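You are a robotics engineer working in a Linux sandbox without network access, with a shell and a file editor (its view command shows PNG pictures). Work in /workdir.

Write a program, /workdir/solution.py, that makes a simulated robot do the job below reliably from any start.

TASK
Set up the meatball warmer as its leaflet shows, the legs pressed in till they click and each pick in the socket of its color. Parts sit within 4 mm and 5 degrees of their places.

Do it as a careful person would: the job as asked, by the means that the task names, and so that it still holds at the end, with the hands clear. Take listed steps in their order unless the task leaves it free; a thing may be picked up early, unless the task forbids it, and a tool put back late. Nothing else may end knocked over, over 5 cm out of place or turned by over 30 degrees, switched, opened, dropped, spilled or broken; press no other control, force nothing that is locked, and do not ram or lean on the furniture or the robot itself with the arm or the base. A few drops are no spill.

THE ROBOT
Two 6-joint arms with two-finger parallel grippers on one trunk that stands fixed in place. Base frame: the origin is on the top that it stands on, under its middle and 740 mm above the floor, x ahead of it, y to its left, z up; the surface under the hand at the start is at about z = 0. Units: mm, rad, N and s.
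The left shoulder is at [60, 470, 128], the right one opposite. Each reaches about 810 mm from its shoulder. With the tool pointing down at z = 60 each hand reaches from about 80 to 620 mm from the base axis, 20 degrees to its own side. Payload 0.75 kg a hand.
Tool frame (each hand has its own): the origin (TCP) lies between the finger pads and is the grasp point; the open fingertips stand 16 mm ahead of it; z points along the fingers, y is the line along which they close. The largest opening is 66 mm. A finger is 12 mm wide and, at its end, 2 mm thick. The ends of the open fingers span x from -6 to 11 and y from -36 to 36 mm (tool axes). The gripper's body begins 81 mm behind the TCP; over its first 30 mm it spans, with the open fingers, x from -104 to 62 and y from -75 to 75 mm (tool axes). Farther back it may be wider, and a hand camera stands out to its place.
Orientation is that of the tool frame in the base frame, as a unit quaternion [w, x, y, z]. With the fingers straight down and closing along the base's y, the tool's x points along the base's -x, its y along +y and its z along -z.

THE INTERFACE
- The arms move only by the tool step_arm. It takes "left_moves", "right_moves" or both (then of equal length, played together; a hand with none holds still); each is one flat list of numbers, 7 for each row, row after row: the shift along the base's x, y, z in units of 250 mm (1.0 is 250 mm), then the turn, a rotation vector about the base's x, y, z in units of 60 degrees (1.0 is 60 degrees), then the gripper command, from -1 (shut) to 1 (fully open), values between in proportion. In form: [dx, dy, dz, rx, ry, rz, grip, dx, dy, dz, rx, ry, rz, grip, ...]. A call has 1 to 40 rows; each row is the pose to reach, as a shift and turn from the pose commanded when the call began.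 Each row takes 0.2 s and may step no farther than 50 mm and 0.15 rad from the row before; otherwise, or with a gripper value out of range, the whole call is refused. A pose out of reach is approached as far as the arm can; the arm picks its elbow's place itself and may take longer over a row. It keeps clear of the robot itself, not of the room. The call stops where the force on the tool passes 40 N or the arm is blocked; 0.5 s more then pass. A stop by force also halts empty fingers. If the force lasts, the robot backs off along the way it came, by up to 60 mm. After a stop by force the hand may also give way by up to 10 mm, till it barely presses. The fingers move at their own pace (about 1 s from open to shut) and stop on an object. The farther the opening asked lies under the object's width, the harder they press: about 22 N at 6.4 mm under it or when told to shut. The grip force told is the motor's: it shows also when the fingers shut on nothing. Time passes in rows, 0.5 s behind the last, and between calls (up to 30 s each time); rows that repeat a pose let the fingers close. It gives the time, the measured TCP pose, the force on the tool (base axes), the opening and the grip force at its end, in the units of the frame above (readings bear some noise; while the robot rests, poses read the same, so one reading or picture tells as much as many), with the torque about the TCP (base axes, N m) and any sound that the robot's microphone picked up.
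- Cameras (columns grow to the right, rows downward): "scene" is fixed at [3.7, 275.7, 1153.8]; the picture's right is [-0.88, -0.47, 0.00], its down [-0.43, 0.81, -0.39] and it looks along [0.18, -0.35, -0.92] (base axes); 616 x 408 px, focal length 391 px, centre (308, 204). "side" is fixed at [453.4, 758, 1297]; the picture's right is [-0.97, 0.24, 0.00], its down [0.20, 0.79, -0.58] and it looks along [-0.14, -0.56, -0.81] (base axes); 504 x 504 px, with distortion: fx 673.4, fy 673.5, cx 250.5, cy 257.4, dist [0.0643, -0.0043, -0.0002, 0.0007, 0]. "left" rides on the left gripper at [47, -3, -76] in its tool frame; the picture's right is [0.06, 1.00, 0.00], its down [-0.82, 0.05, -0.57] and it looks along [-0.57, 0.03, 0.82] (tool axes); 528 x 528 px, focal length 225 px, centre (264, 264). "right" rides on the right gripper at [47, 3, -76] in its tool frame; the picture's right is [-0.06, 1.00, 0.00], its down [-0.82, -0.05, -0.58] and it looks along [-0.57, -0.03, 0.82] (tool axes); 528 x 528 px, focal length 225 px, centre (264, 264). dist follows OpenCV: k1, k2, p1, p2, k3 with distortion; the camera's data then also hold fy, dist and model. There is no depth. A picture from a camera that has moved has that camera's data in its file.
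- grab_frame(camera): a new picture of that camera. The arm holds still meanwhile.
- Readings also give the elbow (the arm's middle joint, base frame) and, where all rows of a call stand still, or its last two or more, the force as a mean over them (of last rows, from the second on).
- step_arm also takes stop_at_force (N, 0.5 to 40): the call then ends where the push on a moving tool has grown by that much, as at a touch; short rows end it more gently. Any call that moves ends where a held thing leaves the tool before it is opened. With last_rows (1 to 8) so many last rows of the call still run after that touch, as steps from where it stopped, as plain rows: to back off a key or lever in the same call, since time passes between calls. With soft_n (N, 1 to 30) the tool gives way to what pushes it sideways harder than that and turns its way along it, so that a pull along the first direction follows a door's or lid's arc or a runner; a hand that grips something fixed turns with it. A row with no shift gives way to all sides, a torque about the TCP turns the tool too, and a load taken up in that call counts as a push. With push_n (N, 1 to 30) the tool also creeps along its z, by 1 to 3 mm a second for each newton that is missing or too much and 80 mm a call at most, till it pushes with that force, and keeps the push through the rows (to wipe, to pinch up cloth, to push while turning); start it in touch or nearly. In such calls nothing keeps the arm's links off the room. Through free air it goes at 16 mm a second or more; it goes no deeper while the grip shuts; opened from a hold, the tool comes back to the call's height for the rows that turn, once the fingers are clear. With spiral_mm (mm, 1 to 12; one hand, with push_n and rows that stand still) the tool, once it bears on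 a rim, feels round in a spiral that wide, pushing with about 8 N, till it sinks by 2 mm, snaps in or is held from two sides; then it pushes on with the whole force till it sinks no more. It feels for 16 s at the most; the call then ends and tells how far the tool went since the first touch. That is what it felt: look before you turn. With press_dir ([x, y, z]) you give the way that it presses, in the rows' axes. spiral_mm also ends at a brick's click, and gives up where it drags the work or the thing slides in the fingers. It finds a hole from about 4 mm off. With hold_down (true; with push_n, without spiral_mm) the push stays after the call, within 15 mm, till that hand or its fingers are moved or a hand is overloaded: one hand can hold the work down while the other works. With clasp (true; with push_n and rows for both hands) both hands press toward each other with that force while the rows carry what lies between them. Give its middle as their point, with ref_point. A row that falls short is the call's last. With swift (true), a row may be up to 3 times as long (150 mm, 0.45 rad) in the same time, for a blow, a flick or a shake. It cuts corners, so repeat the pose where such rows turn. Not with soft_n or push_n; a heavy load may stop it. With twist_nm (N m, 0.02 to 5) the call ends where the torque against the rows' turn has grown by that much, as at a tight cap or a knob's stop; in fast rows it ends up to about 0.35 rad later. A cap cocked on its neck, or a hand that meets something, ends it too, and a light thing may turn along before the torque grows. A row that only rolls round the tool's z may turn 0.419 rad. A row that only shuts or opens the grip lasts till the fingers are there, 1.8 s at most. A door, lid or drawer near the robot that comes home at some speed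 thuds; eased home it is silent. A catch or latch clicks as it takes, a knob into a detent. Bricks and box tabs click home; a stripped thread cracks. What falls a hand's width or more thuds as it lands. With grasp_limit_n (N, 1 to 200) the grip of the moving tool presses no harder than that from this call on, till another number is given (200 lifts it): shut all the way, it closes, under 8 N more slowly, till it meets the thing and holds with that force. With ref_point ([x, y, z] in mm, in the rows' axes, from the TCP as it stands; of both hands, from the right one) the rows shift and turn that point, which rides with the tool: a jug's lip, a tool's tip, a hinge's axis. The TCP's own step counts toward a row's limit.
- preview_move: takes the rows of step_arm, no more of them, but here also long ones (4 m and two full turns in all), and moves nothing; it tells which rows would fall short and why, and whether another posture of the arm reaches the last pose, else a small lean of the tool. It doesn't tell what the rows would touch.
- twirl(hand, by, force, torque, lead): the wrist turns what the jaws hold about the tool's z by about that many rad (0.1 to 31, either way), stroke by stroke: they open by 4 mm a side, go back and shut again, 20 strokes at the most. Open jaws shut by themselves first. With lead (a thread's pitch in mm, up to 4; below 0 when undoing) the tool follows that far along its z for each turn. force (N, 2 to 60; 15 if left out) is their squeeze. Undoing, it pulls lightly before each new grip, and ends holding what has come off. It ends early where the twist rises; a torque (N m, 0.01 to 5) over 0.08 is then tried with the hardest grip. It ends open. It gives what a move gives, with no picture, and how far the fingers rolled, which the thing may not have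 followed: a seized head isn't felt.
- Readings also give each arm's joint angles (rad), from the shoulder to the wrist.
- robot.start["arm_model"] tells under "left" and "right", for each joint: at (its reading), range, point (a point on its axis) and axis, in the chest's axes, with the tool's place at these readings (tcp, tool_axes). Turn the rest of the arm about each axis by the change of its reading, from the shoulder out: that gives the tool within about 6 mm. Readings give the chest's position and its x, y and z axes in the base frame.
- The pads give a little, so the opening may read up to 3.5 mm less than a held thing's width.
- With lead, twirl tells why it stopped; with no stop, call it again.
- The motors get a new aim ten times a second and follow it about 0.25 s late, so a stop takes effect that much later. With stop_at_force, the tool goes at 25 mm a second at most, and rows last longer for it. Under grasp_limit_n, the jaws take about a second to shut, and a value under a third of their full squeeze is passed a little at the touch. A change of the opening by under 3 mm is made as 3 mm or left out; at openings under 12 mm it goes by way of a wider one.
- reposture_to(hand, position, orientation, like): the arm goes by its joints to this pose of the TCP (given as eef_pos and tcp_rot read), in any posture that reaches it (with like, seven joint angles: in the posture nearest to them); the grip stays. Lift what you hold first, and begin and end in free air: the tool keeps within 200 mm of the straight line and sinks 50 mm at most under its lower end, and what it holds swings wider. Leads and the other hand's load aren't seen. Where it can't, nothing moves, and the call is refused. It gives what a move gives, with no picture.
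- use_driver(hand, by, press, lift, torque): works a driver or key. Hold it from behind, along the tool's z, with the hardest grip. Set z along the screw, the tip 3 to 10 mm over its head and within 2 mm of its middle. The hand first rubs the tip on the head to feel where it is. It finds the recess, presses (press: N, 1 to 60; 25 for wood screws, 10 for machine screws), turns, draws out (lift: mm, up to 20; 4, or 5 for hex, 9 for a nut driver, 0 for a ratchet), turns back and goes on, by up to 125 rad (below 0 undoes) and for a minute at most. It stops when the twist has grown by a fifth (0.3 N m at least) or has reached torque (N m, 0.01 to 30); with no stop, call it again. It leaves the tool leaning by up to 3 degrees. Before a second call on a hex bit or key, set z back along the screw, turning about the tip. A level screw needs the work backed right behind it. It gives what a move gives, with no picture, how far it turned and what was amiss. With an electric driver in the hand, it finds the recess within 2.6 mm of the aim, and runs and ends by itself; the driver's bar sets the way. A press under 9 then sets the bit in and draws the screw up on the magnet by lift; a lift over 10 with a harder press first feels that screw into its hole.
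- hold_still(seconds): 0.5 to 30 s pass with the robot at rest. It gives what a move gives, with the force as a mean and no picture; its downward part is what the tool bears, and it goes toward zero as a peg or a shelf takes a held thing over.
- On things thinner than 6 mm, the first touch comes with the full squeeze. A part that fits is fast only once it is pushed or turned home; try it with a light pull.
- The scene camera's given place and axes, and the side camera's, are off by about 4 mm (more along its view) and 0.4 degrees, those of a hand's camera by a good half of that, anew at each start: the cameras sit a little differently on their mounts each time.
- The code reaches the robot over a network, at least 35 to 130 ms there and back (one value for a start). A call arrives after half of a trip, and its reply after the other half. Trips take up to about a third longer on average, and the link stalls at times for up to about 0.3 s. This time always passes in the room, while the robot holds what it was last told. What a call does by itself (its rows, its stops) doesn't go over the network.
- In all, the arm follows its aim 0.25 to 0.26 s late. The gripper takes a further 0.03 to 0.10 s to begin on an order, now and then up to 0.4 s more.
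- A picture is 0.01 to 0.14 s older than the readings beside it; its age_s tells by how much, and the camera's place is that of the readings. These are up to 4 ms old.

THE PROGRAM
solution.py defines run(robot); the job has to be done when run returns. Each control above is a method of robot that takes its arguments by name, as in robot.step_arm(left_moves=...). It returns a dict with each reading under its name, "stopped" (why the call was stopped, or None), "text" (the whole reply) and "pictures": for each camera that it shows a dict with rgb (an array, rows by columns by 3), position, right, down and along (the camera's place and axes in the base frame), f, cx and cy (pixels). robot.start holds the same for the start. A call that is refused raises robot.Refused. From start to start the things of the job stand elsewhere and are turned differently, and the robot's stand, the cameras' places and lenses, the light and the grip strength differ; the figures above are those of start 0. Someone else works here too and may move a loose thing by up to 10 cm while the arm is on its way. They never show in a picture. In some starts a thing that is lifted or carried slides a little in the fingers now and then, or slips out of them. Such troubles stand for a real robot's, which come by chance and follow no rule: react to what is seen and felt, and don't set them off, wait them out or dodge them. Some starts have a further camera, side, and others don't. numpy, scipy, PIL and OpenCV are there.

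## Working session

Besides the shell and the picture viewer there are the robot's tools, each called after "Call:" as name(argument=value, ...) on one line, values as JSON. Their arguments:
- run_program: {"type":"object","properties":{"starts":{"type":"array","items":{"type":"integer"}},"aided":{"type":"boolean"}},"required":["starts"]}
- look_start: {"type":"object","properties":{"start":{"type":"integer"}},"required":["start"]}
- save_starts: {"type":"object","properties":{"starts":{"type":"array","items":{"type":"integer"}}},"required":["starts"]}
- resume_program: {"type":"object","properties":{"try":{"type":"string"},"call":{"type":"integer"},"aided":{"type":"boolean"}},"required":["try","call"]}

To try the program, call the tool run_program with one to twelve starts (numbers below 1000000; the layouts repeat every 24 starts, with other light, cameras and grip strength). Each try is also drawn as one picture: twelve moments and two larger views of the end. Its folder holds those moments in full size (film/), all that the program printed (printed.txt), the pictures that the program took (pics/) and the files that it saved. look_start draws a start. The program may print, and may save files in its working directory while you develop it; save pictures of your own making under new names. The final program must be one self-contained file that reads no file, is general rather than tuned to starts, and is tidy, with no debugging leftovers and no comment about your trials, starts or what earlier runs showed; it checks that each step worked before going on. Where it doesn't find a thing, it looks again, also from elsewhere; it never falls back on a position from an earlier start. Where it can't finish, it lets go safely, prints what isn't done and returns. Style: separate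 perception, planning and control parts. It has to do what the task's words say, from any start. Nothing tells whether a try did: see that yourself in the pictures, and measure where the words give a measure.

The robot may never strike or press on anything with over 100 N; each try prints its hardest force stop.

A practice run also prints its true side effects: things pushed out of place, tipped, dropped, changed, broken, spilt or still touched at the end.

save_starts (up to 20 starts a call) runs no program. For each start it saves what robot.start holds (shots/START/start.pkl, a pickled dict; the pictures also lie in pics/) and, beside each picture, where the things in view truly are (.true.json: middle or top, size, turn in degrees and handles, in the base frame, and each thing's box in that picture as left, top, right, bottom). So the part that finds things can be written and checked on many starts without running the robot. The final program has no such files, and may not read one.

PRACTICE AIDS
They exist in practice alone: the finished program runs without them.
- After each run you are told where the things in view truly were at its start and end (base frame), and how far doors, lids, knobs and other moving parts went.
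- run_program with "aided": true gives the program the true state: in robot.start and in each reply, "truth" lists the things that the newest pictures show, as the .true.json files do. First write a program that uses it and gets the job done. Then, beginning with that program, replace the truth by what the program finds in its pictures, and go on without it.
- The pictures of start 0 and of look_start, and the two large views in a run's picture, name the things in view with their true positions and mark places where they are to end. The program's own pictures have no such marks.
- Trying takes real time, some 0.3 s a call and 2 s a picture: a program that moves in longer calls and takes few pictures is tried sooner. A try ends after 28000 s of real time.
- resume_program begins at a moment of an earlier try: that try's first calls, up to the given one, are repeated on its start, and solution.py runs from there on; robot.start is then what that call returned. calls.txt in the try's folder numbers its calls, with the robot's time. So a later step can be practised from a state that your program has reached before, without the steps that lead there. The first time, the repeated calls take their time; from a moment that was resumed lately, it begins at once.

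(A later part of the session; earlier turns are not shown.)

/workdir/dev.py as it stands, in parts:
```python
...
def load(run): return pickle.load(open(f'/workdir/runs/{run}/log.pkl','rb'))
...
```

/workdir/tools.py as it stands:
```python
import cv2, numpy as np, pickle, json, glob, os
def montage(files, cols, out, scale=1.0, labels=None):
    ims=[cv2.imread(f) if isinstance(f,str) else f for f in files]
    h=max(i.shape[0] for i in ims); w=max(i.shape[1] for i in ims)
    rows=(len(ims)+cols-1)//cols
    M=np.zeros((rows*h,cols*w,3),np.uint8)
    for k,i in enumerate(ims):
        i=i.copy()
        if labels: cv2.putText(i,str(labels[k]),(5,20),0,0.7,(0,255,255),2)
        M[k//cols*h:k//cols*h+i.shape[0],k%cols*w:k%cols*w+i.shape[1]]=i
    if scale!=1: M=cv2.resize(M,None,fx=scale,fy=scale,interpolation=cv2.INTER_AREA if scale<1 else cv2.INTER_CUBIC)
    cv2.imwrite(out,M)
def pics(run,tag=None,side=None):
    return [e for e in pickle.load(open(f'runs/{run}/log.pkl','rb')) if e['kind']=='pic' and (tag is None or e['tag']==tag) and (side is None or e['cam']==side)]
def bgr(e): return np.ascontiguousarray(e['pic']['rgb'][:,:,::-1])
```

```bash
cd /workdir; cat src/g_job.py
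```

```text
# --------------------------------------------------------------------------------------------
# The job
# --------------------------------------------------------------------------------------------

PADS = pose([3, 0, 10])      # in the tool's frame


@dataclass
class Load:
    """A part in the fingers."""
    part: Part
    grasp: Grasp
    frame: np.ndarray        # in the tool's frame
    origin: np.ndarray       # where it was taken from


class Job:
    ATTEMPTS = 7
    CRUISING_HEIGHT = 110.0
    PRESS_LIMIT = 33.0

    def __init__(self, robot):
        self.robot = robot
        self.calibration = Calibration({side: inverse(reading_pose(robot.start, side))
                                        @ camera_pose(robot.start["pictures"][side]) for side in SIDES})
        self.arms = {side: Arm(robot, side, self.calibration) for side in SIDES}
        self.scene = Scene(self.calibration)
        self.planner = Planner(self.scene, self.calibration, self.arms)
        self.arm = self.arms["right"]      # the one at work; the other is parked
        self.grasp = None                  # from when the fingers go down to a part until they are clear again
        self.load = None
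        self.greys = {side: np.ones(3) for side in SIDES}
        self.sockets = {}
        self.seats = {}

    # ---- getting about

    def travel(self, ends, rest=1, beyond=None):
        """Goes to the first of these tool poses that there is a way to, and on from to the pose beyond it."""
        arm, load = self.arm, self.load
        spheres = loaded_spheres(arm.width, load.part.kind.shape, load.frame) if load else hand_spheres(arm.width)
        obstacles = self.planner.obstacles(arm.side)
        for index, end in enumerate(ends[:24]):
            onward = [straight(end, beyond[index])] if beyond else []
            floor = (end[2, 3] - 15 if load else self.CRUISING_HEIGHT) * (flat_distance(arm.tool, end) > 110)
            for strokes in islice(self.planner.routes(arm.side, arm.tool, end, spheres, obstacles, floor), 0, 9, 3):
                verdict = arm.preview(strokes + onward)
                if "short" not in verdict:
                    arm.follow(strokes, Arm.CARRYING if load else Arm.FAST, rest)
                    return index
                if "no clear posture" in verdict:
                    break
        raise NoWay(f"the {arm.side} arm finds no way")

    def park(self):
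        self.travel([pose([x, 440 * OUTWARD[self.arm.side], z], DOWN) for x, z in ((290, 230), (330, 270))], rest=0)

    def use(self, side):
        if side != self.arm.side:
            self.park()
            self.arm = self.arms[side]

    def sides_for(self, point):
        """Both arms, the one first that is handier for a point."""
        return sorted(SIDES, key=lambda side: np.linalg.norm(point - SHOULDERS[side]) - 230 * (side == self.arm.side))

    # ---- looking

    def look(self):
        arm = self.arm
        view = self.calibration.view(arm.side, arm.picture(), arm.width)
        view.grey = self.greys[arm.side]
        if flat_distance(view.tool, self.scene.board) < 200:
            held = [(self.load.part.kind.shape, view.tool @ self.load.frame)] if self.load else []
            self.scene.register(view, held)
        return view

    def tour(self, stops):
        """Shows points to the hand camera and pauses at each; stops are (point, distance, yaw, lean)."""
        side = self.arm.side
        if self.arm.opening < MAX_OPENING:
            self.arm.grip(MAX_OPENING)
        for target, distance, yaw, lean in stops:
            wanted = tool_axes(heading(target - SHOULDERS[side]) + yaw * DEG, lean * DEG)
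            try:
                self.travel(self.planner.viewpoints(side, target, distance, self.planner.obstacles(side),
                                                    lambda tool: 3 * np.linalg.norm(tool[:3, :3] - wanted)))
            except NoWay:
                continue
            yield

    def calibrate(self):
        """Learns the errors of the arm at work from pictures of the board; gives their views."""
        arm, pictures, readings = self.arm, [], []
        target = apply(self.scene.board, [0, 20 * OUTWARD[arm.side], 20])
        for _ in self.tour((target, *stop) for stop in ((290, 0, 15), (220, -60, 0), (200, -60, 40), (240, 0, 55),
                                                        (190, 0, 20), (260, 60, 40), (200, 80, 10))):
            pictures.append(arm.picture())
            readings.append(reading_pose(arm.reading, arm.side))
        self.calibration.fit_mount(arm.side, pictures, readings)
        found = sum(self.calibration.learn(self.calibration.view(arm.side, picture, arm.width))
                    for picture in pictures)
        if found < 4:
            raise Trouble(f"the {arm.side} camera does not find the board")
        views = [self.calibration.view(arm.side, picture, arm.width) for picture in pictures]
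        self.greys[arm.side] = board_grey(views, self.scene.board)
        for view in views:
            view.grey = self.greys[arm.side]
        return views

    def survey(self, thorough=False):
        """Views of the arm's side of the table; a thorough survey takes in the middle and the rim as well."""
        stops = [(420, 230, 30), (280, 220, 30), (150, 260, 0), (140, 340, 30), (210, 460, 0), (300, 430, 0),
                 (430, 430, 0)]
        if thorough:
            stops += [(540, 400, 0), (500, 150, -30), (380, 60, 0), (260, 60, 30), (170, 70, 0)]
        outward = OUTWARD[self.arm.side]
        return [self.look() for _ in self.tour((np.array([x, y * outward, 10]), 290, yaw * outward, 5)
                                               for x, y, yaw in stops)]

    def inspect(self, target, distance):
        """Views of a point from two sides."""
        for side in self.sides_for(target):
            self.use(side)
            views = [self.look() for _ in self.tour((target, distance, yaw, 25) for yaw in (-40, 40))]
            if views:
                return views
        raise NoWay("no arm gets to a viewpoint")

    def prepare(self):
        """Calibrates both arms and finds the sockets' colours, the trays and the parts."""
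        self.calibration.expect_board(find_board(View(self.robot.start["pictures"]["scene"])).frame)
        board_views, views = [], {}
        for side in SIDES:
            self.use(side)
            board_views += self.calibrate()
        self.sockets = socket_colours(board_views, self.scene.board)
        for side in SIDES:
            self.use(side)
            views[side] = self.survey()
        self.scene.trays = [find_tray(views[side], self.scene.board, OUTWARD[side]).frame for side in SIDES]
        for part in self.scene.parts:
            side = "left" if part.kind in (POTS, LIDS, RINGS) else "right"
            part.frame = self.scene.search(part, views[side], Scene.PLACES, part.kind.rests[:1])

    def hunt(self, part):
        """Searches for a lost part: first round the places where it is guessed, then all over the table."""
        for guess in part.guesses:
            point = apply(guess, part.kind.shape.centre)
            part.frame = self.scene.search(part, self.inspect(point, 270), places_round(point), part.kind.rests)
            if part.frame is not None:
                return
        views = []
        for side in (self.arm.side, OTHER_SIDE[self.arm.side]):
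            self.use(side)
            views += self.survey(thorough=True)
            part.frame = self.scene.search(part, views, Scene.PLACES, part.kind.rests)
            if part.frame is not None:
                return
        raise Trouble(f"the {part} is nowhere to be seen")

    def locate(self, part):
        """Measures a part from nearby, after a search if it is not where it was; gives the views."""
        for _ in range(3):
            if part.frame is None:
                self.hunt(part)
            views = self.inspect(part.centre, 135 + part.kind.shape.radius)
            frame, merit = self.scene.identify(part, views, part.frame)
            if merit > Scene.GOOD_MERIT and self.scene.colour_share(part, views, frame) > 0.2:
                part.frame, part.guesses = frame, []
                self.scene.refresh(views, part)
                return views
            part.frame, part.guesses = None, [part.frame]
        raise Trouble(f"the {part} is not seen clearly")

    def measure_load(self, by_tip=False):
        """Makes sure that the part is still in the fingers and looks how it lies there; gives the view."""
        load = self.load
        if not self.grips():
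            raise Trouble(f"the {load.part} has slipped out")
        view = self.look()
        frame, merit = self.scene.follow_in_hand(load.part, view, view.tool @ load.frame, view.tool @ PADS, by_tip)
        if merit > Scene.LEAST_MERIT:
            load.frame = inverse(view.tool) @ frame
        return view

    # ---- taking and putting

    def grab(self, part, moves, views):
        """Closes the fingers on a part in the first of these ways that there is a route to."""
        arm = self.arm
        move = moves[self.travel([move.hover for move in moves],
                                 beyond=[move.start @ move.grasp.tool for move in moves])]
        grasp, view = move.grasp, self.look()
        seen, _ = self.scene.measure(part, views + [view], move.start, spread([1.5, 1.5, 0.7], [0.3, 0.3, 2]))
        if self.scene.measure(part, [view], seen, spread(0.7, 0.7))[1] < Scene.LEAST_MERIT:
            raise Trouble(f"the {part} has been moved")
        part.frame, self.grasp = seen, grasp
        tool = inverse(view.correction) @ seen @ grasp.tool
        arm.grip(grasp.opening)
        arm.home_in(shifted(tool, way_up(tool) * 7), way_up(tool), PADS[:3, 3], min(1.2, grasp.margin / 3))
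        arm.go(shifted(tool, way_up(tool) * 2.5))
        arm.go(tool)
        arm.grip(0)
        if not self.grips():
            part.mishaps[grasp] += 1
            raise Trouble(f"the fingers missed the {part}")
        frame = inverse(view.correction @ arm.tool) @ seen
        frame[1, 3] = inverse(grasp.tool)[1, 3]
        return Load(part, grasp, frame, seen)

    def grips(self):
        return -4.5 < self.arm.width - self.grasp.width < 2.5 and self.arm.width > 0.3

    def take(self, part, moves, views):
        self.load, part.frame = self.grab(part, moves, views), None
        self.arm.go(raised(self.arm.tool, 20))
        self.measure_load()

    def let_go(self):
        arm, grasp = self.arm, self.grasp
        self.load = None
        with suppress(Trouble):      # the move is cut short if the part leaves the fingers
            arm.relax()
        arm.grip(max(grasp.opening, arm.width + 4))
        arm.go(shifted(arm.tool, way_up(arm.tool) * (grasp.hover + 15)))
        self.grasp = None

    def carry(self, seat, heights):
        """Brings the part in the fingers over a seat, at the first height in reach; gives its pose in the seat."""
        arm, load = self.arm, self.load
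        held = replace(load.grasp, tool=inverse(load.frame))
        options = (self.planner.handholds(arm.side, load.part, seat.frame, held)
                   or self.planner.handholds(arm.side, load.part, seat.frame, load.grasp))
        goals = [goal for _, goal in options[:8]]
        if flat_distance(arm.tool @ load.frame, seat.frame) < 20:
            goals.sort(key=lambda goal: np.linalg.norm(goal - arm.tool @ load.frame))
        return goals[self.travel([raised(goal, seat.depth + height) @ held.tool
                                  for height in heights for goal in goals]) % len(goals)]

    def put(self, seat):
        """Sets the part in the fingers down on a seat."""
        arm, load = self.arm, self.load
        part = load.part
        # A single camera judges depth least well, so later tries aim a little nearer or farther.
        for aside in (0, 0, 0.9, -0.9, 0):
            if part.kind.shape.radius > 50:      # a long part that has turned in the fingers needs more room
                self.carry(seat, (55, 35, 16))
                self.measure_load(by_tip=part.kind is PICKS and not load.grasp.blind)
            goal = self.carry(seat, (16,))
            view = self.measure_load()
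            seated = inverse(view.correction) @ goal @ inverse(load.frame)
            seated = shifted(seated, aside * np.cross(seated[:3, 1], UP))
            arm.home_in(raised(seated, seat.depth + 3), UP, load.frame[:3, 3], 0.6)
            if self.lower(raised(seated, seat.proud), seat.depth + 3 - seat.proud):
                part.frame = goal
                self.let_go()
                return
            arm.go(raised(seated, seat.depth + 16))
        raise Trouble(f"the {part} does not go into its place")

    def lower(self, seated, start):
        """Sinks the tool from a height over a pose; tells whether it got there."""
        for height in [*np.linspace(start, -1.2, int(start / 4.5) + 2)[1:], -4.5]:
            self.arm.go(raised(seated, height), touching=True)
            gap = self.arm.tool[2, 3] - seated[2, 3]
            if height < 0 and gap < 2.5:
                return True
            if gap > height + 6.5:
                break
        return False

    def press(self, part, seat, moves, views):
        """Pushes a part that stands in its seat home; tells whether it clicked."""
        arm, standing = self.arm, self.grab(part, moves, views).origin
        upright = pose(seat.frame[:3, 3], levelled(standing)[:3, :3])
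        home = upright @ inverse(standing) @ arm.tool
        with suppress(Trouble):      # a stop by force ends the push as well
            for depth in range(0, 46, 3):
                arm.go(raised(home, -depth), touching=True)
                if arm.heard_click or arm.push > self.PRESS_LIMIT:
                    break
        clicked, part.frame = arm.heard_click, upright
        self.let_go()
        return clicked

    def recover(self, seat):
        """Gets the hand empty and clear after trouble on the way to a seat."""
        arm, load = self.arm, self.load
        if load:
            load.part.mishaps[load.grasp] += 1
            arm.grip(0)
            if self.grips():
                self.set_aside()
        if self.load:
            fallen = arm.tool @ load.frame
            near = [frame for frame in (seat.frame, load.origin) if flat_distance(frame, fallen) < 40]
            load.part.guesses = near + [self.scene.at_rest(load.part.kind, fallen)]
        if self.grasp:
            self.let_go()

    def set_aside(self):
        """Puts the part in the fingers back where it was or, failing that, on a free place."""
        def seats():
            yield Seat(load.origin, depth=12)
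            yield from self.planner.stopovers(load.part, (self.arm.side, [load.grasp]))

        load = self.load
        for seat in seats():
            if self.load:
                with suppress(Trouble):
                    self.put(seat)
                    return

    # ---- the steps

    def advance(self, part, seat):
        """Looks at a part and does the next thing that it needs; tells whether it is in its seat."""
        views = self.locate(part)
        error = seat.error(part.kind, part.frame)
        if error < 1 and not seat.proud:
            return True
        pressing = seat.proud and error < 3
        side, moves, target = self.planner.plan(part, seat, self.arm.side, PRESS_GRASPS if pressing else None)
        if side != self.arm.side:
            self.use(side)
            views = []
        if pressing:
            sunk = part.frame[2, 3] < seat.frame[2, 3] + seat.proud / 2
            return self.press(part, seat, moves, views) or sunk
        self.take(part, moves, views)
        self.put(target)
        return False

    def assemble(self, part, seat):
        """Brings a part into its seat and makes sure that it is there."""
        self.seats[part], part.placed = seat, False
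        for _ in range(self.ATTEMPTS):
            try:
                if self.advance(part, seat):
                    part.placed = True
                    return
            except Trouble as trouble:
                print(f"Trying again, as {trouble}.")
                with suppress(Trouble):
                    self.recover(seat)
        raise Trouble(f"the {part} does not get into its place")

    def fit(self, kind, place, height, depth, proud=0.0, colour=None):
        """Assembles the next part of a kind at a place on the board; gives where it came to sit."""
        part = next(part for part in self.scene.parts
                    if part.kind is kind and part not in self.seats and colour in (None, part.colour))
        self.assemble(part, Seat(self.scene.board @ pose([*place, height]), depth, proud))
        return apply(inverse(self.scene.board), part.frame[:3, 3])[:2]

    def review(self):
        """Looks over the finished warmer from both sides and sets right what has shifted on top of it."""
        views = []
        for side in (self.arm.side, OTHER_SIDE[self.arm.side]):
            self.use(side)
            views += self.inspect(apply(self.scene.board, [0, 80 * OUTWARD[side], 120]), 230)
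        for part, seat in list(self.seats.items()):
            if part.placed and part.kind in (LIDS, PICKS) and not self.scene.still_there(part, views):
                with suppress(Trouble):
                    self.assemble(part, seat)

    def set_up(self):
        """The leaflet's steps."""
        for cup in [self.fit(CUPS, place, 21, 3.3) for place in CUP_SEATS]:
            self.fit(TEA_LIGHTS, cup, 25.3, 9.3)
        for place in sorted(LEG_SEATS, key=lambda place: -place[1]):
            self.fit(LEGS, place, 22.3, 12, proud=2)
        ring = self.fit(RINGS, (0, 0), 84.8, 8)
        pot = self.fit(POTS, ring, 86.4, 9)
        self.fit(LIDS, pot, 148.4, 7)
        for colour, place in sorted(self.sockets.items(), key=lambda socket: (-socket[1][1], -socket[1][0])):
            with suppress(Trouble):
                self.fit(PICKS, place, 21.7, 26.8, colour=colour)
        self.review()


def run(robot):
    job = Job(robot)
    try:
        job.prepare()
        job.set_up()
    except Trouble as trouble:
        print(f"Stopping, as {trouble}.")
    with suppress(Trouble):
        job.park()
    missing = [str(part) for part in job.scene.parts if not part.placed]
    print(f"Not done, as not in place: {', '.join(missing)}." if missing else "The warmer is set up.")
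```

```bash
cd /workdir; ls runs | tail -15; cat tmp/sum.py; python3 tmp/sum.py 014 | head -60; cat hooks.py wrap.py st.py
```

```text
013_start19
013_start20
013_start5
014_start100
014_start101
014_start102
014_start103
014_start104
014_start105
014_start106
014_start107
014_start108
014_start109
014_start110
014_start111
import sys,re,glob,collections
for f in sorted(glob.glob(f'/workdir/runs/{sys.argv[1]}_start*/trace.txt')):
    out=[]; cur=''
    for l in open(f):
        if 'GRABBED' in l: cur+='g'
        elif ' lower ' in l and 'TROUBLE' not in l: cur+='+' if 'True' in l else '-'
        elif 'PRESS' in l: cur+='P' if 'True' in l else 'p'
        elif 'TROUBLE in advance' in l: cur+='!'
        elif 'DONE' in l: w=l.split(); out.append('%s:%s(%s)'%(w[3][:3] if 'pick' in l else w[-2][:3],cur,w[-1][1:] if w[-1][0]=='0' else w[-1])); cur=''
        elif 'TROUBLE in assemble' in l: out.append('FAIL:'+cur); cur=''
        elif 'REVIEWED' in l: break
    print(f.split('/')[-2][9:],' '.join(out))
101 cup:g+(.17) cup:g+(.16) lig:g+(.21) lig:g+(.33) leg:g+gP(.00) leg:g+gP(.00) leg:g+gP(.00) rin:g+(.18) pot:g+(.32) lid:g+(.26) gre:g+g+(.33) yel:g+g+(.39) red:g+g+(.58) whi:g+(.37) ora:g+(.45) blu:g+(.41)
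105 cup:g+(.13) FAIL:!!!!!!!
106 cup:g+(.13) cup:g+(.24) lig:g+(.38) lig:g+(.30) leg:g+gP(.00) leg:g+gP(.00) leg:g+gP(.00) rin:g-+(.24) pot:g+(.17) lid:g+(.48) gre:g+g+(.41) yel:g+g+(.48) red:g+g+(.53) whi:g+(.41) ora:g+(.35) blu:g+(.19)
111 cup:g+(.16) cup:g+(.25) lig:g+(.38) lig:g+(.61) leg:g+gP(.00) leg:g+gP(.00) leg:g+gP(.00) rin:g-+(.26) pot:g+(.46) lid:g+(.28) gre:g+g+(.31) yel:g+g+(.24) red:g+g+(.44) whi:g+(.34) ora:g+(.46) blu:g+(.37)
def _bf(job,f): 
    t=_tw(inverse(job.scene.board)@f); return t
def _tilt(f): return f[:2,2]/DEG
_hook(Arm,'home_in',lambda r,n,s,t,way,p,tol: trace('    home_in',n,apply(s.tool,p)-apply(t,p),_tw(inverse(t)@s.tool)[3:]))
_hook(Job,'calibrate',lambda r,n,s: trace('calibrated',s.arm.side,s.calibration.values[:2],s.calibration.values[s.calibration.SLICES[s.arm.side]][:6]/DEG))
_hook(Job,'travel',lambda r,n,s,e,*x,**k: r and trace('    travel option',r))
_hook(Job,'prepare',lambda r,n,s: trace('found',' '.join('%s%s'%(str(p).split()[-1],None if p.frame is None else p.centre.round()) for p in s.scene.parts)))
_hook(Scene,'register',lambda r,n,s,v,*a: trace('      register',v.tool[:3,3]-(inverse(v.correction)@v.tool)[:3,3],_tw(v.correction)[3:]))
def _meas(r,n,s,p,V,f,*a):
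    if _NOW.get('quiet'): return
    d=_tw(inverse(f)@r[0]); trace('      measure',p,len(V),'merit',float(r[1]),'moved',apply(r[0],p.kind.shape.centre)-apply(f,p.kind.shape.centre),d[3:])
_hook(Scene,'measure',_meas)
def _quietly(name,after):
    f=getattr(Scene,name)
    def g(s,*a):
        q=_NOW.get('quiet'); _NOW['quiet']=1; r=f(s,*a); _NOW['quiet']=q
        if not q: after(r,s,*a)
        return r
    setattr(Scene,name,g)
def _searched(r,s,p,V,*a):
    if _NOW['clock']>0 and any(q.placed for q in s.parts) or p.guesses or r is None:
        trace('  SEARCH',p,len(V),None if r is None else (apply(r,p.kind.shape.centre),r[:3,2])); _dump(s,p,V,p.guesses,'search',a,(r,0))
_quietly('search',_searched)
_quietly('identify',lambda r,s,p,V,f:(_meas(r,0,s,p,V,f),_dump(s,p,V,f,None,None,r),trace('      colour',float(s.colour_share(p,V,r[0]))) if not _NOW.get('fake') else 0))
_quietly('still_there',lambda r,s,p,V: r or trace('  NOT THERE',p))
_hook(Job,'locate',lambda r,n,s,p: trace('LOCATED',p,s.arm.side,apply(inverse(s.scene.board),p.frame[:3,3]),'tilt',_tilt(p.frame),'yaw',float(heading((inverse(s.scene.board)@p.frame)[:,0])/DEG)))
_hook(Planner,'plan',lambda r,n,s,p,seat,w,G=None: trace('  plan',r[0],float(r[1][0].cost),'grasp',(G or GRASPS[p.kind]+RESCUE_GRASPS.get(p.kind,[])).index(r[1][0].grasp),'to',r[2].frame[:3,3],r[2].frame[:3,2],'q',s.calibration.joints(r[0],r[1][0].start@r[1][0].grasp.tool)))
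_hook(Job,'grab',lambda r,n,s,p,*a: trace('  GRABBED',p,'width',float(s.arm.width),'in hand',_tw(r.frame@r.grasp.tool)))
_hook(Job,'measure_load',lambda r,n,s,**k: trace('    load',_tw(inverse(PADS)@s.load.frame@s.load.grasp.tool@PADS),'width',float(s.arm.width),'q',s.arm.joints))
_hook(Job,'lower',lambda r,n,s,t,seat: trace('    lower',r,n,apply(s.arm.tool,s.load.frame[:3,3])-apply(t,s.load.frame[:3,3]),'F',np.array(s.arm.reading[s.arm.side+'_force'])))
_hook(Job,'press',lambda r,n,s,*a: trace('    PRESS',r,n))
_hook(Job,'put',lambda r,n,s,seat: trace('  PUT'))
_hook(Job,'advance',lambda *a: 0)
_hook(Job,'recover',lambda r,n,s,seat: trace('  RECOVERED',n))
_hook(Job,'review',lambda r,n,s: trace('REVIEWED',n))
_hook(Job,'assemble',lambda r,n,s,p,seat: trace('DONE',p,float(seat.error(p.kind,p.frame))))

_DUMP=[]
_m=Scene.measure
def _measure(s,p,V,f,d,pivot=None):
    r=_m(s,p,V,f,d,pivot)
    if not _NOW.get('quiet'): _dump(s,p,V,f,d,pivot,r)
    return r
def _dump(s,p,V,f,d,pivot,r):
    _DUMP.append(dict(n=_NOW['n'],part=str(p),index=s.parts.index(p),prior=f,doubt=d,pivot=pivot,frame=r[0],merit=r[1],board=s.board,frames=[q.frame for q in s.parts],trays=s.trays,views=[dict(n=v.n,camera=v.camera,tool=v.tool,opening=v.opening,grey=v.grey,side=v.side,correction=v.correction) for v in V]))
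Scene.measure=_measure
_v=Calibration.view
def _view(s,side,picture,opening):
    v=_v(s,side,picture,opening); v.n=_NOW['n']; v.opening=opening; return v
Calibration.view=_view

_STATES=[]
def _state(job,why,**more):
    c=job.calibration; L=job.load
    _STATES.append(dict(n=_NOW['n'],why=why,cal={k:v for k,v in c.__dict__.items() if k!='sightings'},trays=job.scene.trays,frames=[q.frame for q in job.scene.parts],placed=[q.placed for q in job.scene.parts],
        side=job.arm.side,readings={k:{a:b for a,b in v.reading.items() if a not in('pictures','truth')} for k,v in job.arms.items()},aims={k:v.aim for k,v in job.arms.items()},
        load=L and dict(index=job.scene.parts.index(L.part),grasp=L.grasp.__dict__,frame=L.frame,origin=L.origin),seats={job.scene.parts.index(p):s.__dict__ for p,s in job.seats.items()},**more))
_ji=Job.__init__
def _jinit(s,r): _ji(s,r); _NOW['job']=s
Job.__init__=_jinit
def _on_trouble(owner,name,more):
    f=getattr(owner,name)
    def g(*a,**k):
        try: return f(*a,**k)
        except Trouble as e:
            if len(_STATES)<60: _state(_NOW['job'],name+': '+str(e),**more(*a,**k))
            raise
    setattr(owner,name,g)
_on_trouble(Job,'travel',lambda s,e,rest=1,beyond=None:dict(ends=list(e),beyond=beyond))
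_on_trouble(Planner,'plan',lambda s,p,*a:dict(index=s.scene.parts.index(p)))


# ---- development wrapper ----
import pickle as _pk, time as _time, traceback as _tb
_TRACE=[]
_NOW={'clock':0,'n':0,'truth':None}
np.set_printoptions(suppress=True,linewidth=200,precision=1)
def trace(*a):
    _TRACE.append('%4d %6.1f '%(_NOW['n'],_NOW['clock'])+' '.join(('%.2f'%x if isinstance(x,float) else str(x)) for x in a))
    if _NOW.get('echo'): print(_TRACE[-1])
def _tw(f): return to_twist(f)/np.r_[1,1,1,DEG,DEG,DEG]
def _pack(r):
    r=dict(r)
    if r.get('pictures'): r['pictures']={k:dict(p,rgb=cv2.imencode('.png',np.asarray(p['rgb']))[1]) for k,p in r['pictures'].items()}
    return r
class _Rec:
    def __init__(s,robot): s._r=robot; s.start=robot.start; s.Refused=robot.Refused; s.log=[('start',{},_pack(robot.start))]; _NOW['truth']=robot.start.get('truth')
    def __getattr__(s,name):
        def call(**kw):
            _NOW['n']+=1
            try: r=getattr(s._r,name)(**kw)
            except s.Refused as e: s.log.append((name,kw,{'refused':str(e)})); trace('REFUSED',name,str(e)[:200]); raise
            s.log.append((name,kw,_pack(r))); _NOW['clock']=r.get('clock',_NOW['clock'])
            if name=='grab_frame' and r.get('truth'): _NOW['truth']=r['truth']
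            if name!='grab_frame':
                extra=[l for l in r['text'].split('\n') if not l.startswith(('clock','left_','right_','chest','left joints','right joints','every row','stops so far'))]
                if extra: trace(name,'|'.join(extra)[:260 if name!='preview_move' else 110])
            return r
        return call
def _hook(owner,name,after):
    if not hasattr(owner,name): return
    f=getattr(owner,name)
    def g(*a,**k):
        n=_NOW['n']
        try: r=f(*a,**k)
        except Trouble as e: trace('TROUBLE in',name,e); raise
        after(r,_NOW['n']-n,*a,**k); return r
    setattr(owner,name,g)
exec(_HOOKS)
_run=run
def run(robot):
    rec=_Rec(robot); t=_time.time()
    try: _run(rec)
    except Exception: trace(_tb.format_exc()); print(_tb.format_exc()[-700:])
    finally:
        if not _NOW.get('echo'):
            trace('end; real',_time.time()-t,'cpu',_time.process_time())
            open('trace.txt','w').write('\n'.join(_TRACE)+'\n'); _pk.dump(rec.log,open('log.pkl','wb')); _pk.dump(_DUMP,open('dump.pkl','wb')); _pk.dump(_STATES,open('states.pkl','wb'))
"""states saved at troubles -> a Job of the current code"""
import glob,pickle,sys,time
exec(''.join(open(f).read() for f in sorted(glob.glob('/workdir/src/[a-z]_*.py'))))
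np.set_printoptions(suppress=True,linewidth=200,precision=2)
def states(run): return pickle.load(open(f'/workdir/runs/{run.replace("s","_start")}/states.pkl','rb'))
class Rob:
    class Refused(Exception): pass
    start=pickle.load(open('/workdir/shots/0/start.pkl','rb'))
    def preview_move(s,**k): return dict(text='every row is in reach')
def job(S):
    j=Job(Rob()); j.calibration.__dict__.update(S['cal']); j.scene.trays=S['trays']
    for p,f,d in zip(j.scene.parts,S['frames'],S['placed']): p.frame,p.placed=f,d
    for k,a in j.arms.items(): a.reading=S['readings'][k]; a.aim=S['aims'][k]
    j.arm=j.arms[S['side']]; L=S['load']
    if L: j.grasp=Grasp(**L['grasp']); j.load=Load(j.scene.parts[L['index']],j.grasp,L['frame'],L['origin'])
    j.seats={j.scene.parts[i]:Seat(**s) for i,s in S['seats'].items()}
    return j
```

```bash
cd /workdir; cat tmp/t.sh; cat build.py; cat fake.py | head -150; cat fakeall.sh
```

```text
grep -v -e register -e preview /workdir/runs/${4:-013}_start$1/trace.txt | awk -v a=$2 -v b=$3 '$1>=a && $1<=b' | cut -c1-5,13-165
import glob,sys
s=''.join(open(f).read() for f in sorted(glob.glob('/workdir/src/[a-z]_*.py')))
if '--dev' in sys.argv: s+='\n_HOOKS='+repr(open('/workdir/hooks.py').read())+open('/workdir/wrap.py').read()
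open('/workdir/solution.py','w').write(s); compile(s,'solution.py','exec'); print(len(s.split('\n')),'lines')
"""kinematics-only stand-in robot with truth-based perception: checks that the planning code runs"""
import pickle,json,glob,sys,time,numpy as np
exec(open('/workdir/solution.py').read())
class Fake:
    class Refused(Exception): pass
    def __init__(s,k=0):
        s.start=pickle.load(open(f'/workdir/shots/{k}/start.pkl','rb')); s.T={a:reading_pose(s.start,a) for a in SIDES}; s.w={a:66 for a in SIDES}; s.t=0
        s.m={a:inverse(s.T[a])@camera_pose(s.start['pictures'][a]) for a in SIDES}; s.pics=0
        T=json.load(open(glob.glob(f'/workdir/shots/{k}/pics/*scene.true.json')[0])); s.truth=T if isinstance(T,list) else T['things']
    def reading(s):
        r=dict(stopped=None,text='clock',heard='snap',clock=s.t)
        for a in SIDES:
            x,y,z,w=Rotation.from_matrix(s.T[a][:3,:3]).as_quat(); r.update({a+'_eef_pos':s.T[a][:3,3],a+'_tcp_rot':[w,x,y,z],a+'_width':s.w[a],a+'_force':[0,0,0]})
        return r
    def preview_move(s,**k): return dict(text='every row is in reach')
    def hold_still(s,**k): return s.reading()
    def step_arm(s,**k):
        for a in SIDES:
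            if a+'_moves' in k:
                R=np.reshape(k[a+'_moves'],(-1,7)); assert len(R)<=40; T0=p=s.T[a]
                for r in R:
                    T=pose(T0[:3,3]+r[:3]*250,rotation(r[3:6]*60*DEG)@T0[:3,:3]); assert steps_between(p,T,50,.15)<1; p=T
                s.T[a]=T; s.w[a]=33*(r[6]+1) or NOW.get('w',0); s.t+=.2*len(R)+.5
        return s.reading()
    def grab_frame(s,camera):
        p=dict(s.start['pictures'][camera]); s.pics+=1
        if camera in SIDES: C=s.T[camera]@s.m[camera]; p.update(position=C[:3,3],right=C[:3,0],down=C[:3,1],along=C[:3,2])
        return dict(pictures={camera:p})
NOW={}
H={'pick':62.3,'leg':35.3,'lid':21.2,'pot':34.6,'ring':4.5,'cup':6.8,'light':10.3}
def setup(k):
    F=Fake(k); left=list(F.truth)
    Calibration.learn=lambda s,v:1; Calibration.fit_mount=lambda *a:0; Scene.register=lambda *a:0
    Arm.SAG=np.zeros(6); Arm.slack=lambda s,j:np.zeros(6); Arm.LEAST_MOVE=0
    Scene.measure=lambda s,p,V,f,*a:(f,.8); Scene.identify=lambda s,p,V,f:(f,.8)
    g=globals(); g['board_grey']=lambda *a:np.ones(3); g['socket_colours']=lambda *a:dict(zip([PALETTE[i] for i in (5,1,4,3,2,0)],PICK_SEATS))
    g['find_tray']=lambda V,b,o:Fit(b@pose([14,300*o,0]),1,None)
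    def search(s,p,V,*a):
        if not left or p.frame is not None: return p.frame
        n=str(p).split()[-1]; t=next(t for t in left if t['name'].split()[-1]==n and (n!='pick' or p.colour.name in t['name'])); left.remove(t); c=np.array(t['centre'])
        R=rot_x(90*DEG) if n=='pick' else rot_z((t['yaw']-30*(n=='ring'))*DEG)
        if t['tilt'] and n!='pick':
            d=c[:2]-(s.board@pose([14,300*np.sign(c[1]),0]))[:2,3]; e=np.abs(d)-TRAY_HALF; o=np.zeros(3); o[e.argmax()]=np.sign(d[e.argmax()]); R=rotation(np.cross(UP,o)*t['tilt']*DEG)@R
        NOW.setdefault('cover',[]).append(len(s.showing(p,V,pose(c,R)@pose([0,0,-H[n]]))))
        return pose(c,R)@pose([0,0,-H[n]])
    Scene.search=search; Scene._likeliest=None; Scene.follow_in_hand=lambda s,p,v,f,*a:(f,.8); Scene.colour_share=lambda *a:1; Scene.still_there=lambda *a:True; _NOW['fake']=1
    def grips(s): return True
    Job.grips=grips
    return F
if __name__=='__main__':
    tk=Job.grab
    def take(s,p,m,v): NOW['w']=m[0].grasp.width; return tk(s,p,m,v)
    Job.grab=take
    for k in map(int,sys.argv[1:]):
        _TRACE.clear(); NOW.clear(); t=time.time(); F=setup(k); _NOW['echo']=0
        import os,io,contextlib; os.chdir('/tmp'); _NOW['n']=0
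        with contextlib.redirect_stdout(io.StringIO()): run(F)
        P=[l.split() for l in _TRACE if ' plan ' in l and 'TROUBLE' not in l]
        print(k,'sim',round(F.t),'cpu',round(time.time()-t),'cover',min(NOW.get('cover',[0])),'plans',len(P),'max cost',max([float(p[4]) for p in P]+[0]),'options',sum('option' in l for l in _TRACE),[' '.join(p[3:5]+p[6:11]) for p in P[13:15]],flush=True)
        for l in [l for l in _TRACE if any(w in l for w in ('TROUBLE in advance','Traceback'))][:2]: print(l[:1500])
        if len(sys.argv)==2: print('\n'.join(l for l in _TRACE if ' plan ' in l))
cd /workdir; export OMP_NUM_THREADS=1 OPENBLAS_NUM_THREADS=1
(timeout 1500 python3 fake.py ${1:-0 1 2 3 4 5 6 7 8 9 10 11} > tmp/a.txt 2>&1 & timeout 1500 python3 fake.py ${2:-12 13 14 15 16 17 18 19 20 21 22 23} > tmp/b.txt 2>&1; wait); cat tmp/a.txt tmp/b.txt | cut -c1-200 | head -60
```

```bash
cd /workdir; grep -v -e register runs/014_start105/trace.txt | awk '$1>=120' | cut -c1-5,13-200 | head -70; ls runs/014_start105 runs/014_start100; tail -3 runs/014_start100/calls.txt; cat runs/014_start100/printed.txt | head
```

```text
 120     lower True 3 [-0.2  1.5  1.5] F [ 3.4  6.1 12.4]
 123   PUT
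 130       measure candle cup 2 merit 0.68 moved [-0.1  0.4 -0.1] [ 0.3  0.2 -0.5]
 130       colour 0.70
 130 LOCATED candle cup right [ 7.9 27.4 20.9] tilt [0.2 0.2] yaw 104.53
 130 DONE candle cup 0.13
 136       measure candle cup 2 merit 0.52 moved [0.6 1.  2.1] [  1.2 -19.6   0.3]
 136       colour 0.89
 136 LOCATED candle cup right [-117.3 -437.8    6.9] tilt [-22.9   9.8] yaw 6.43
 136   plan right 4.37 grasp 0 to [345.1 -76.8  21. ] [0. 0. 1.] q [-0.1 -0.4  2.7  0.   0.9  0.3]
 139       measure candle cup 3 merit 0.46 moved [ 0.1 -0.   0.2] [0.4 0.1 0.7]
 139       measure candle cup 1 merit 0.39 moved [ 0.3 -0.3  0.2] [-0.  0.  0.]
 143     home_in 3 [ 1.  -0.4  2.8] [-0.1 -0.   0.3]
 146 TROUBLE in grab the fingers missed the candle cup
 146 TROUBLE in advance the fingers missed the candle cup
 149   RECOVERED 3
 156       measure candle cup 2 merit 0.22 moved [ -7.1 -11.8  -4.4] [-31.1  12.   -2.1]
 156       colour 0.89
 162   SEARCH candle cup 2 (array([ 208. , -505.6,    6.8]), array([-0., -0.,  1.]))
 168       measure candle cup 2 merit 0.61 moved [ 0.4 -0.2 -0.3] [-0.   0.  -1.8]
 168       colour 0.89
 168 LOCATED candle cup right [-129.8 -455.7   -0.3] tilt [0. 0.] yaw -2.02
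 168   plan right 3.55 grasp 6 to [345.1 -76.8  21. ] [0. 0. 1.] q [-0.5 -0.3  2.7  0.2  0.9 -2.4]
 169 preview_move right hand would fall short: row 4, 5, 6, 7 (row 4: the arm would meet the robot's body; short by 8.0 mm and 0
 170 preview_move right hand would fall short: row 5, 6, 7 (row 5: the arm would meet the robot's body; short by 5.0 mm and 0.12
 171 preview_move right hand would fall short: row 5, 6, 7, 8 (row 5: the arm would meet the robot's body; short by 10.0 mm and 
 172 preview_move right hand would fall short: row 12, 13, 14 (row 12: the arm would meet the robot's body; short by 6.0 mm and 
 172 TROUBLE in travel the right arm finds no way
 172 TROUBLE in grab the right arm finds no way
 172 TROUBLE in advance the right arm finds no way
 172   RECOVERED 0
 178       measure candle cup 2 merit 0.58 moved [-0.3  0.1  0.1] [-0.   0.   2.2]
 178       colour 0.89
 178 LOCATED candle cup right [-130.1 -455.7   -0.2] tilt [0. 0.] yaw 0.15
 178   plan right 3.55 grasp 6 to [345.1 -76.8  21. ] [0. 0. 1.] q [-0.5 -0.3  2.7  0.3  0.9 -2.2]
 179 preview_move right hand would fall short: row 7, 8, 9 (row 7: the arm would meet the robot's body; short by 10.0 mm and 0.0
 180 preview_move right hand would fall short: row 8, 9, 10 (row 8: the arm would meet the robot's body; short by 10.0 mm and 0.
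 181 preview_move right hand would fall short: row 5, 6, 7, 8 (row 5: the arm would meet the robot's body; short by 10.0 mm and 
 182 preview_move right hand would fall short: row 10, 11, 12 (row 10: the arm would meet the robot's body; short by 14.0 mm and
 182 TROUBLE in travel the right arm finds no way
 182 TROUBLE in grab the right arm finds no way
 182 TROUBLE in advance the right arm finds no way
 182   RECOVERED 0
 188       measure candle cup 2 merit 0.59 moved [0.1 0.2 0.1] [ 0.   0.  -2.6]
 188       colour 0.89
 188 LOCATED candle cup right [-129.9 -455.5   -0.1] tilt [0. 0.] yaw -2.43
 188   plan right 3.55 grasp 6 to [345.1 -76.8  21. ] [0. 0. 1.] q [-0.5 -0.3  2.7  0.2  0.9 -2.4]
 189 preview_move right hand would fall short: row 4, 5, 6, 7 (row 4: the arm would meet the robot's body; short by 7.0 mm and 0
 190 preview_move right hand would fall short: row 5, 6, 7 (row 5: the arm would meet the robot's body; short by 4.0 mm and 0.12
 191 preview_move right hand would fall short: row 5, 6, 7, 8 (row 5: the arm would meet the robot's body; short by 9.0 mm and 0
 192 preview_move right hand would fall short: row 12, 13 (row 12: the arm would meet the robot's body; short by 35.0 mm and 0.0
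 192 TROUBLE in travel the right arm finds no way
 192 TROUBLE in grab the right arm finds no way
 192 TROUBLE in advance the right arm finds no way
 192   RECOVERED 0
 198       measure candle cup 2 merit 0.56 moved [ 0.  -0.   0.5] [-0.  -0.   0.6]
 198       colour 0.89
 198 LOCATED candle cup right [-129.9 -455.5    0.4] tilt [0. 0.] yaw -1.79
 198   plan right 3.53 grasp 6 to [345.1 -76.8  21. ] [0. 0. 1.] q [-0.5 -0.3  2.7  0.2  0.9 -2.4]
 199 preview_move right hand would fall short: row 4, 5, 6, 7 (row 4: the arm would meet the robot's body; short by 7.0 mm and 0
 200 preview_move right hand would fall short: row 5, 6, 7 (row 5: the arm would meet the robot's body; short by 4.0 mm and 0.12
 201 preview_move right hand would fall short: row 5, 6, 7, 8 (row 5: the arm would meet the robot's body; short by 9.0 mm and 0
 202 preview_move right hand would fall short: row 12, 13 (row 12: the arm would meet the robot's body; short by 36.0 mm and 0.0
 202 TROUBLE in travel the right arm finds no way
 202 TROUBLE in grab the right arm finds no way
 202 TROUBLE in advance the right arm finds no way
 202   RECOVERED 0
 208       measure candle cup 2 merit 0.58 moved [ 0.1 -0.  -0.3] [ 0.  -0.   0.3]
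 208       colour 0.89
 208 LOCATED candle cup right [-129.8 -455.5    0.1] tilt [0. 0.] yaw -1.51
runs/014_start100:
calls.txt
film
film.png
pics
printed.txt
solution.py

runs/014_start105:
calls.txt
dump.pkl
film
film.png
log.pkl
pics
printed.txt
solution.py
states.pkl
trace.txt
90 114.9 s preview_move
91 116.9 s step_arm
92 117.1 s grab_frame
```

```bash
cd /workdir; cat tmp/show.py tmp/raw.py tmp/truth.py dev.py; python3 - <<'E'
import pickle
L=pickle.load(open('runs/014_start105/log.pkl','rb'))
for n in (169,170,171,172):
    print(L[n][2]['text'][:700]); print()
E
```

```text
import sys; sys.path.insert(0,'/workdir')
from dev import *
# usage: show.py scale crop run:n[:view] ...   -> tmp/o.png
scale,crop=float(sys.argv[1]),int(sys.argv[2]); ims=[]; lab=[]
for a in sys.argv[3:]:
    a=a.split(':'); run=a[0].replace('s','_start'); n=int(a[1])
    d=[d for d in dump(run) if d['n']==n and d['frame'] is not None][-1]; sc,p,V=restore(run,d)
    for v in (V if len(a)<3 else [V[int(a[2])]]):
        ims.append(draw(v,[(p.kind.shape,d['frame'])],scale,crop,0.6)); lab.append(':'.join(a[:2]))
montage(ims,min(len(ims),4),'/workdir/tmp/o.png',1,lab)
import sys; sys.path.insert(0,'/workdir')
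from dev import *
# usage: raw.py scale run:n[,n..] ...   -> tmp/o.png
ims=[]; lab=[]
for a in sys.argv[2:]:
    run,ns=a.split(':'); L=load(run.replace('s','_start'))
    for n in map(int,ns.split(',')):
        while L[n][0]!='grab_frame': n+=1
        p=list(unpack(L[n][2])['pictures'].values())[0]; ims.append((255*(p['rgb'][:,:,::-1]/255.)**.6).astype(np.uint8)); lab.append(f'{run}:{n}')
montage(ims,min(len(ims),4),'/workdir/tmp/o.png',float(sys.argv[1]),lab)
import sys; sys.path.insert(0,'/workdir')
from dev import *
L=load(sys.argv[1].replace('s','_start')); last=None
for n,(name,kw,r) in enumerate(L):
    if int(sys.argv[3])<=n<=int(sys.argv[4]) and name=='grab_frame' and r.get('truth'):
        k=[(t['centre'],t['tilt'],t['yaw']) for t in r['truth'] if sys.argv[2] in t['name']]
        if k and k!=last: print(n,k); last=k
import glob, pickle, json, sys
exec(''.join(open(f).read() for f in sorted(glob.glob('/workdir/src/[a-e]_*.py'))))
from tools import montage, pics, bgr
np.set_printoptions(suppress=True,linewidth=200,precision=2)
def reading_pose(r,side):
    w,x,y,z=r[side+'_tcp_rot']; return pose(r[side+'_eef_pos'],Rotation.from_quat([x,y,z,w]).as_matrix())
def draw(v,items,scale=2,crop=None,gamma=1):
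    im=cv2.resize((255*(v.rgb[:,:,::-1]/255.)**gamma).astype(np.uint8),None,fx=scale,fy=scale,interpolation=cv2.INTER_CUBIC); allp=[]
    for k,(sh,fr) in enumerate(items):
        S,px,n=v.outline(sh,fr); ok=v.sees(apply(fr,S[:,:3])); allp.append(px)
        for u,o in zip((px+.5)*scale-.5,ok):
            if o: cv2.circle(im,(int(round(u[0])),int(round(u[1]))),1,[(0,255,0),(255,0,255),(255,255,0)][k%3],-1)
    if crop:
        c=np.clip((allp[0].min(0)+allp[0].max(0))/2*scale,crop//2,np.array(im.shape[1::-1])-crop//2).astype(int); im=im[c[1]-crop//2:c[1]+crop//2,c[0]-crop//2:c[0]+crop//2]
    return im
def calibrate_old(run,guess):
    P=pics(run); given={}; mounts={}
    for side in ('left','right'):
        E=[e for e in P if e['cam']==side]
        given[side]=from_twist(np.mean([to_twist(inverse(reading_pose(e['r'],side))@camera_pose(e['pic'])) for e in E],0))
        V=[View(e['pic'],given[side]) for e in E if e['tag']=='board'][:3]
        f=track(V,finger_shape(66),np.eye(4),spread(3,0.02)); mounts[side]=inverse(f.frame)@given[side]
    cal=Calibration(guess,mounts)
    def view(e):
        side=e['cam']; q=solve_joints(side,camera_pose(e['pic'])@inverse(given[side])); v=View(e['pic'],cal.camera(side,q)); v.mask_fingers(cal.tool(side,q),e['r'][side+'_width']); v.q=q; return v
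    B=[e for e in P if e['tag']=='board']; n=len(B)//2
    for e in B[:8]+B[n:n+8]:
        v=view(e); f=track([v],BOARD,cal.board(),cal.board_uncertainty(e['cam'],v.q),4000)
        if f.score>.5: cal.add(e['cam'],v.q,inverse(v.camera)@f.frame,f.information)
        else: print('miss',f.score)
    return cal,view,P
def load(run): return pickle.load(open(f'/workdir/runs/{run}/log.pkl','rb'))
def unpack(r):
    r=dict(r)
    if r.get('pictures'): r['pictures']={k:dict(p,rgb=cv2.imdecode(p['rgb'],1)) for k,p in r['pictures'].items()}
    return r
def cmds(L,side):
    T=reading_pose(L[0][2],side); out=[]
    for n,(name,kw,r) in enumerate(L):
        if name=='step_arm' and side+'_moves' in kw and 'refused' not in r:
            R=np.reshape(kw[side+'_moves'],(-1,7)); x=R[-1]; T=pose(T[:3,3]+x[:3]*250,rotation(x[3:6]*60*DEG)@T[:3,:3])
            qj=np.array(r[side+'_joint angles'])[[0,1,3,4,5,6]]*(np.array([-1,1,1,-1,1,-1]) if side=='left' else 1)
            out.append((n,len(R),solve_joints(side,T),solve_joints(side,reading_pose(r,side)),qj))
    return out
def c8(k):
    D=pickle.load(open(f'/workdir/tmp/c8_{k}.pkl','rb')); cal=Calibration({}); cal.__dict__.update(D['cal'])
    V={s:[cal.view(s,p[0],65.9) for p in D['P'][s]] for s in ('left','right')}
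    for s in V:
        for v,p in zip(V[s],D['P'][s]): v.truth=p[2]
    return cal,V,D

_L={}
def dump(run): return pickle.load(open(f'/workdir/runs/{run}/dump.pkl','rb'))
def restore(run,d):
    if run not in _L: _L.clear(); _L[run]=load(run)
    class C:
        def board(s): return d['board']
    sc=Scene(C()); sc.trays=d['trays']
    for p,f in zip(sc.parts,d['frames']): p.frame=f
    V=[]
    for e in d['views']:
        v=View(unpack(_L[run][e['n']][2])['pictures'][e['side']],e['camera']); v.tool=e['tool']; v.grey=e['grey']; v.side=e['side']; v.mask_fingers(e['opening']); v.truth=_L[run][e['n']][2].get('truth'); V.append(v)
    p=sc.parts[d['index']]; sc._block(V,p)
    return sc,p,V
right hand would fall short: row 4, 5, 6, 7 (row 4: the arm would meet the robot's body; short by 8.0 mm and 0.262 rad; no clear posture reaches the last pose from here; it does with the tool turned by [-0.105, 0.506, 0.122] rad about the base axes)

right hand would fall short: row 5, 6, 7 (row 5: the arm would meet the robot's body; short by 5.0 mm and 0.122 rad; no clear posture reaches the last pose from here; it does with the tool turned by [-0.244, 0.471, 0.0] rad about the base axes)

right hand would fall short: row 5, 6, 7, 8 (row 5: the arm would meet the robot's body; short by 10.0 mm and 0.384 rad; no clear posture reaches the last pose from here; it does with the tool turned by [0.087, 0.244, 0.035] rad about the base axes)

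right hand would fall short: row 12, 13, 14 (row 12: the arm would meet the robot's body; short by 6.0 mm and 0.0 rad; no clear posture reaches the last pose from here; it does with the tool turned by [0.279, 0.436, -0.105] rad about the base axes)
```

```bash
cd /workdir; python3 tmp/truth.py 014s105 cup 0 200; python3 tmp/show.py 2 400 014s105:136 014s105:139 ; python3 - <<'E'
import pickle,numpy as np
np.set_printoptions(suppress=True,precision=2,linewidth=200)
L=pickle.load(open('runs/014_start105/log.pkl','rb'))
for n in range(137,150):
    r=L[n][2]
    print(n,L[n][0],r.get('right_eef_pos'),r.get('right_width'),r.get('right_force'),r.get('right_joint angles'))
E
```

```text
5 [([213.0, -486.0, 15.0], 23, -163.0), ([309.0, -440.0, 17.0], 0, 90.0)]
111 [([213.0, -486.0, 15.0], 23, -163.0), ([306.0, -441.0, 35.0], 1, 90.0)]
114 [([213.0, -486.0, 15.0], 23, -163.0), ([343.0, -22.0, 43.0], 1, -177.0)]
127 [([213.0, -486.0, 15.0], 23, -163.0), ([342.0, -22.0, 28.0], 0, -179.0)]
153 [([203.0, -505.0, 7.0], 0, -164.0), ([342.0, -22.0, 28.0], 0, -179.0)]
137 preview_move None None None None
138 step_arm [217.1, -487.4, 56.3] 65.7 [7.8, -0.5, 0.5] [-0.147, -0.51, 0.0, 2.656, 0.037, 0.993, 0.291]
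139 grab_frame None None None None
140 step_arm [216.8, -487.3, 56.3] 57.7 [5.4, -0.6, -0.5] [-0.148, -0.513, 0.0, 2.656, 0.037, 0.993, 0.295]
141 step_arm [215.6, -486.0, 44.9] 57.7 [0.0, 0.9, 5.8] [-0.136, -0.478, 0.0, 2.681, 0.033, 0.942, 0.293]
142 step_arm [215.3, -485.7, 41.2] 57.7 [0.2, -0.5, 4.0] [-0.14, -0.459, 0.0, 2.684, 0.038, 0.93, 0.293]
143 step_arm [217.0, -486.6, 40.3] 57.7 [0.8, 0.6, 4.6] [-0.141, -0.459, 0.0, 2.686, 0.038, 0.916, 0.29]
144 step_arm [215.6, -485.0, 32.3] 57.7 [0.8, -0.6, 5.3] [-0.134, -0.436, 0.0, 2.707, 0.038, 0.874, 0.288]
145 step_arm [215.6, -485.3, 31.3] 57.7 [0.0, -0.3, 5.5] [-0.136, -0.429, 0.0, 2.707, 0.038, 0.871, 0.29]
146 step_arm [215.6, -486.4, 30.7] 0.0 [2.2, 0.6, 3.7] [-0.147, -0.428, 0.0, 2.709, 0.042, 0.866, 0.281]
147 step_arm [215.6, -487.3, 30.6] 0.0 [2.9, 0.3, -0.1] [-0.152, -0.428, 0.0, 2.709, 0.042, 0.866, 0.276]
148 step_arm [215.5, -487.4, 30.5] 57.4 [3.2, -0.1, -1.1] [-0.154, -0.428, 0.0, 2.709, 0.042, 0.866, 0.279]
149 step_arm [214.0, -489.6, 69.2] 57.4 [0.8, -0.1, -7.3] [-0.171, -0.548, 0.0, 2.627, 0.04, 1.07, 0.276]
```

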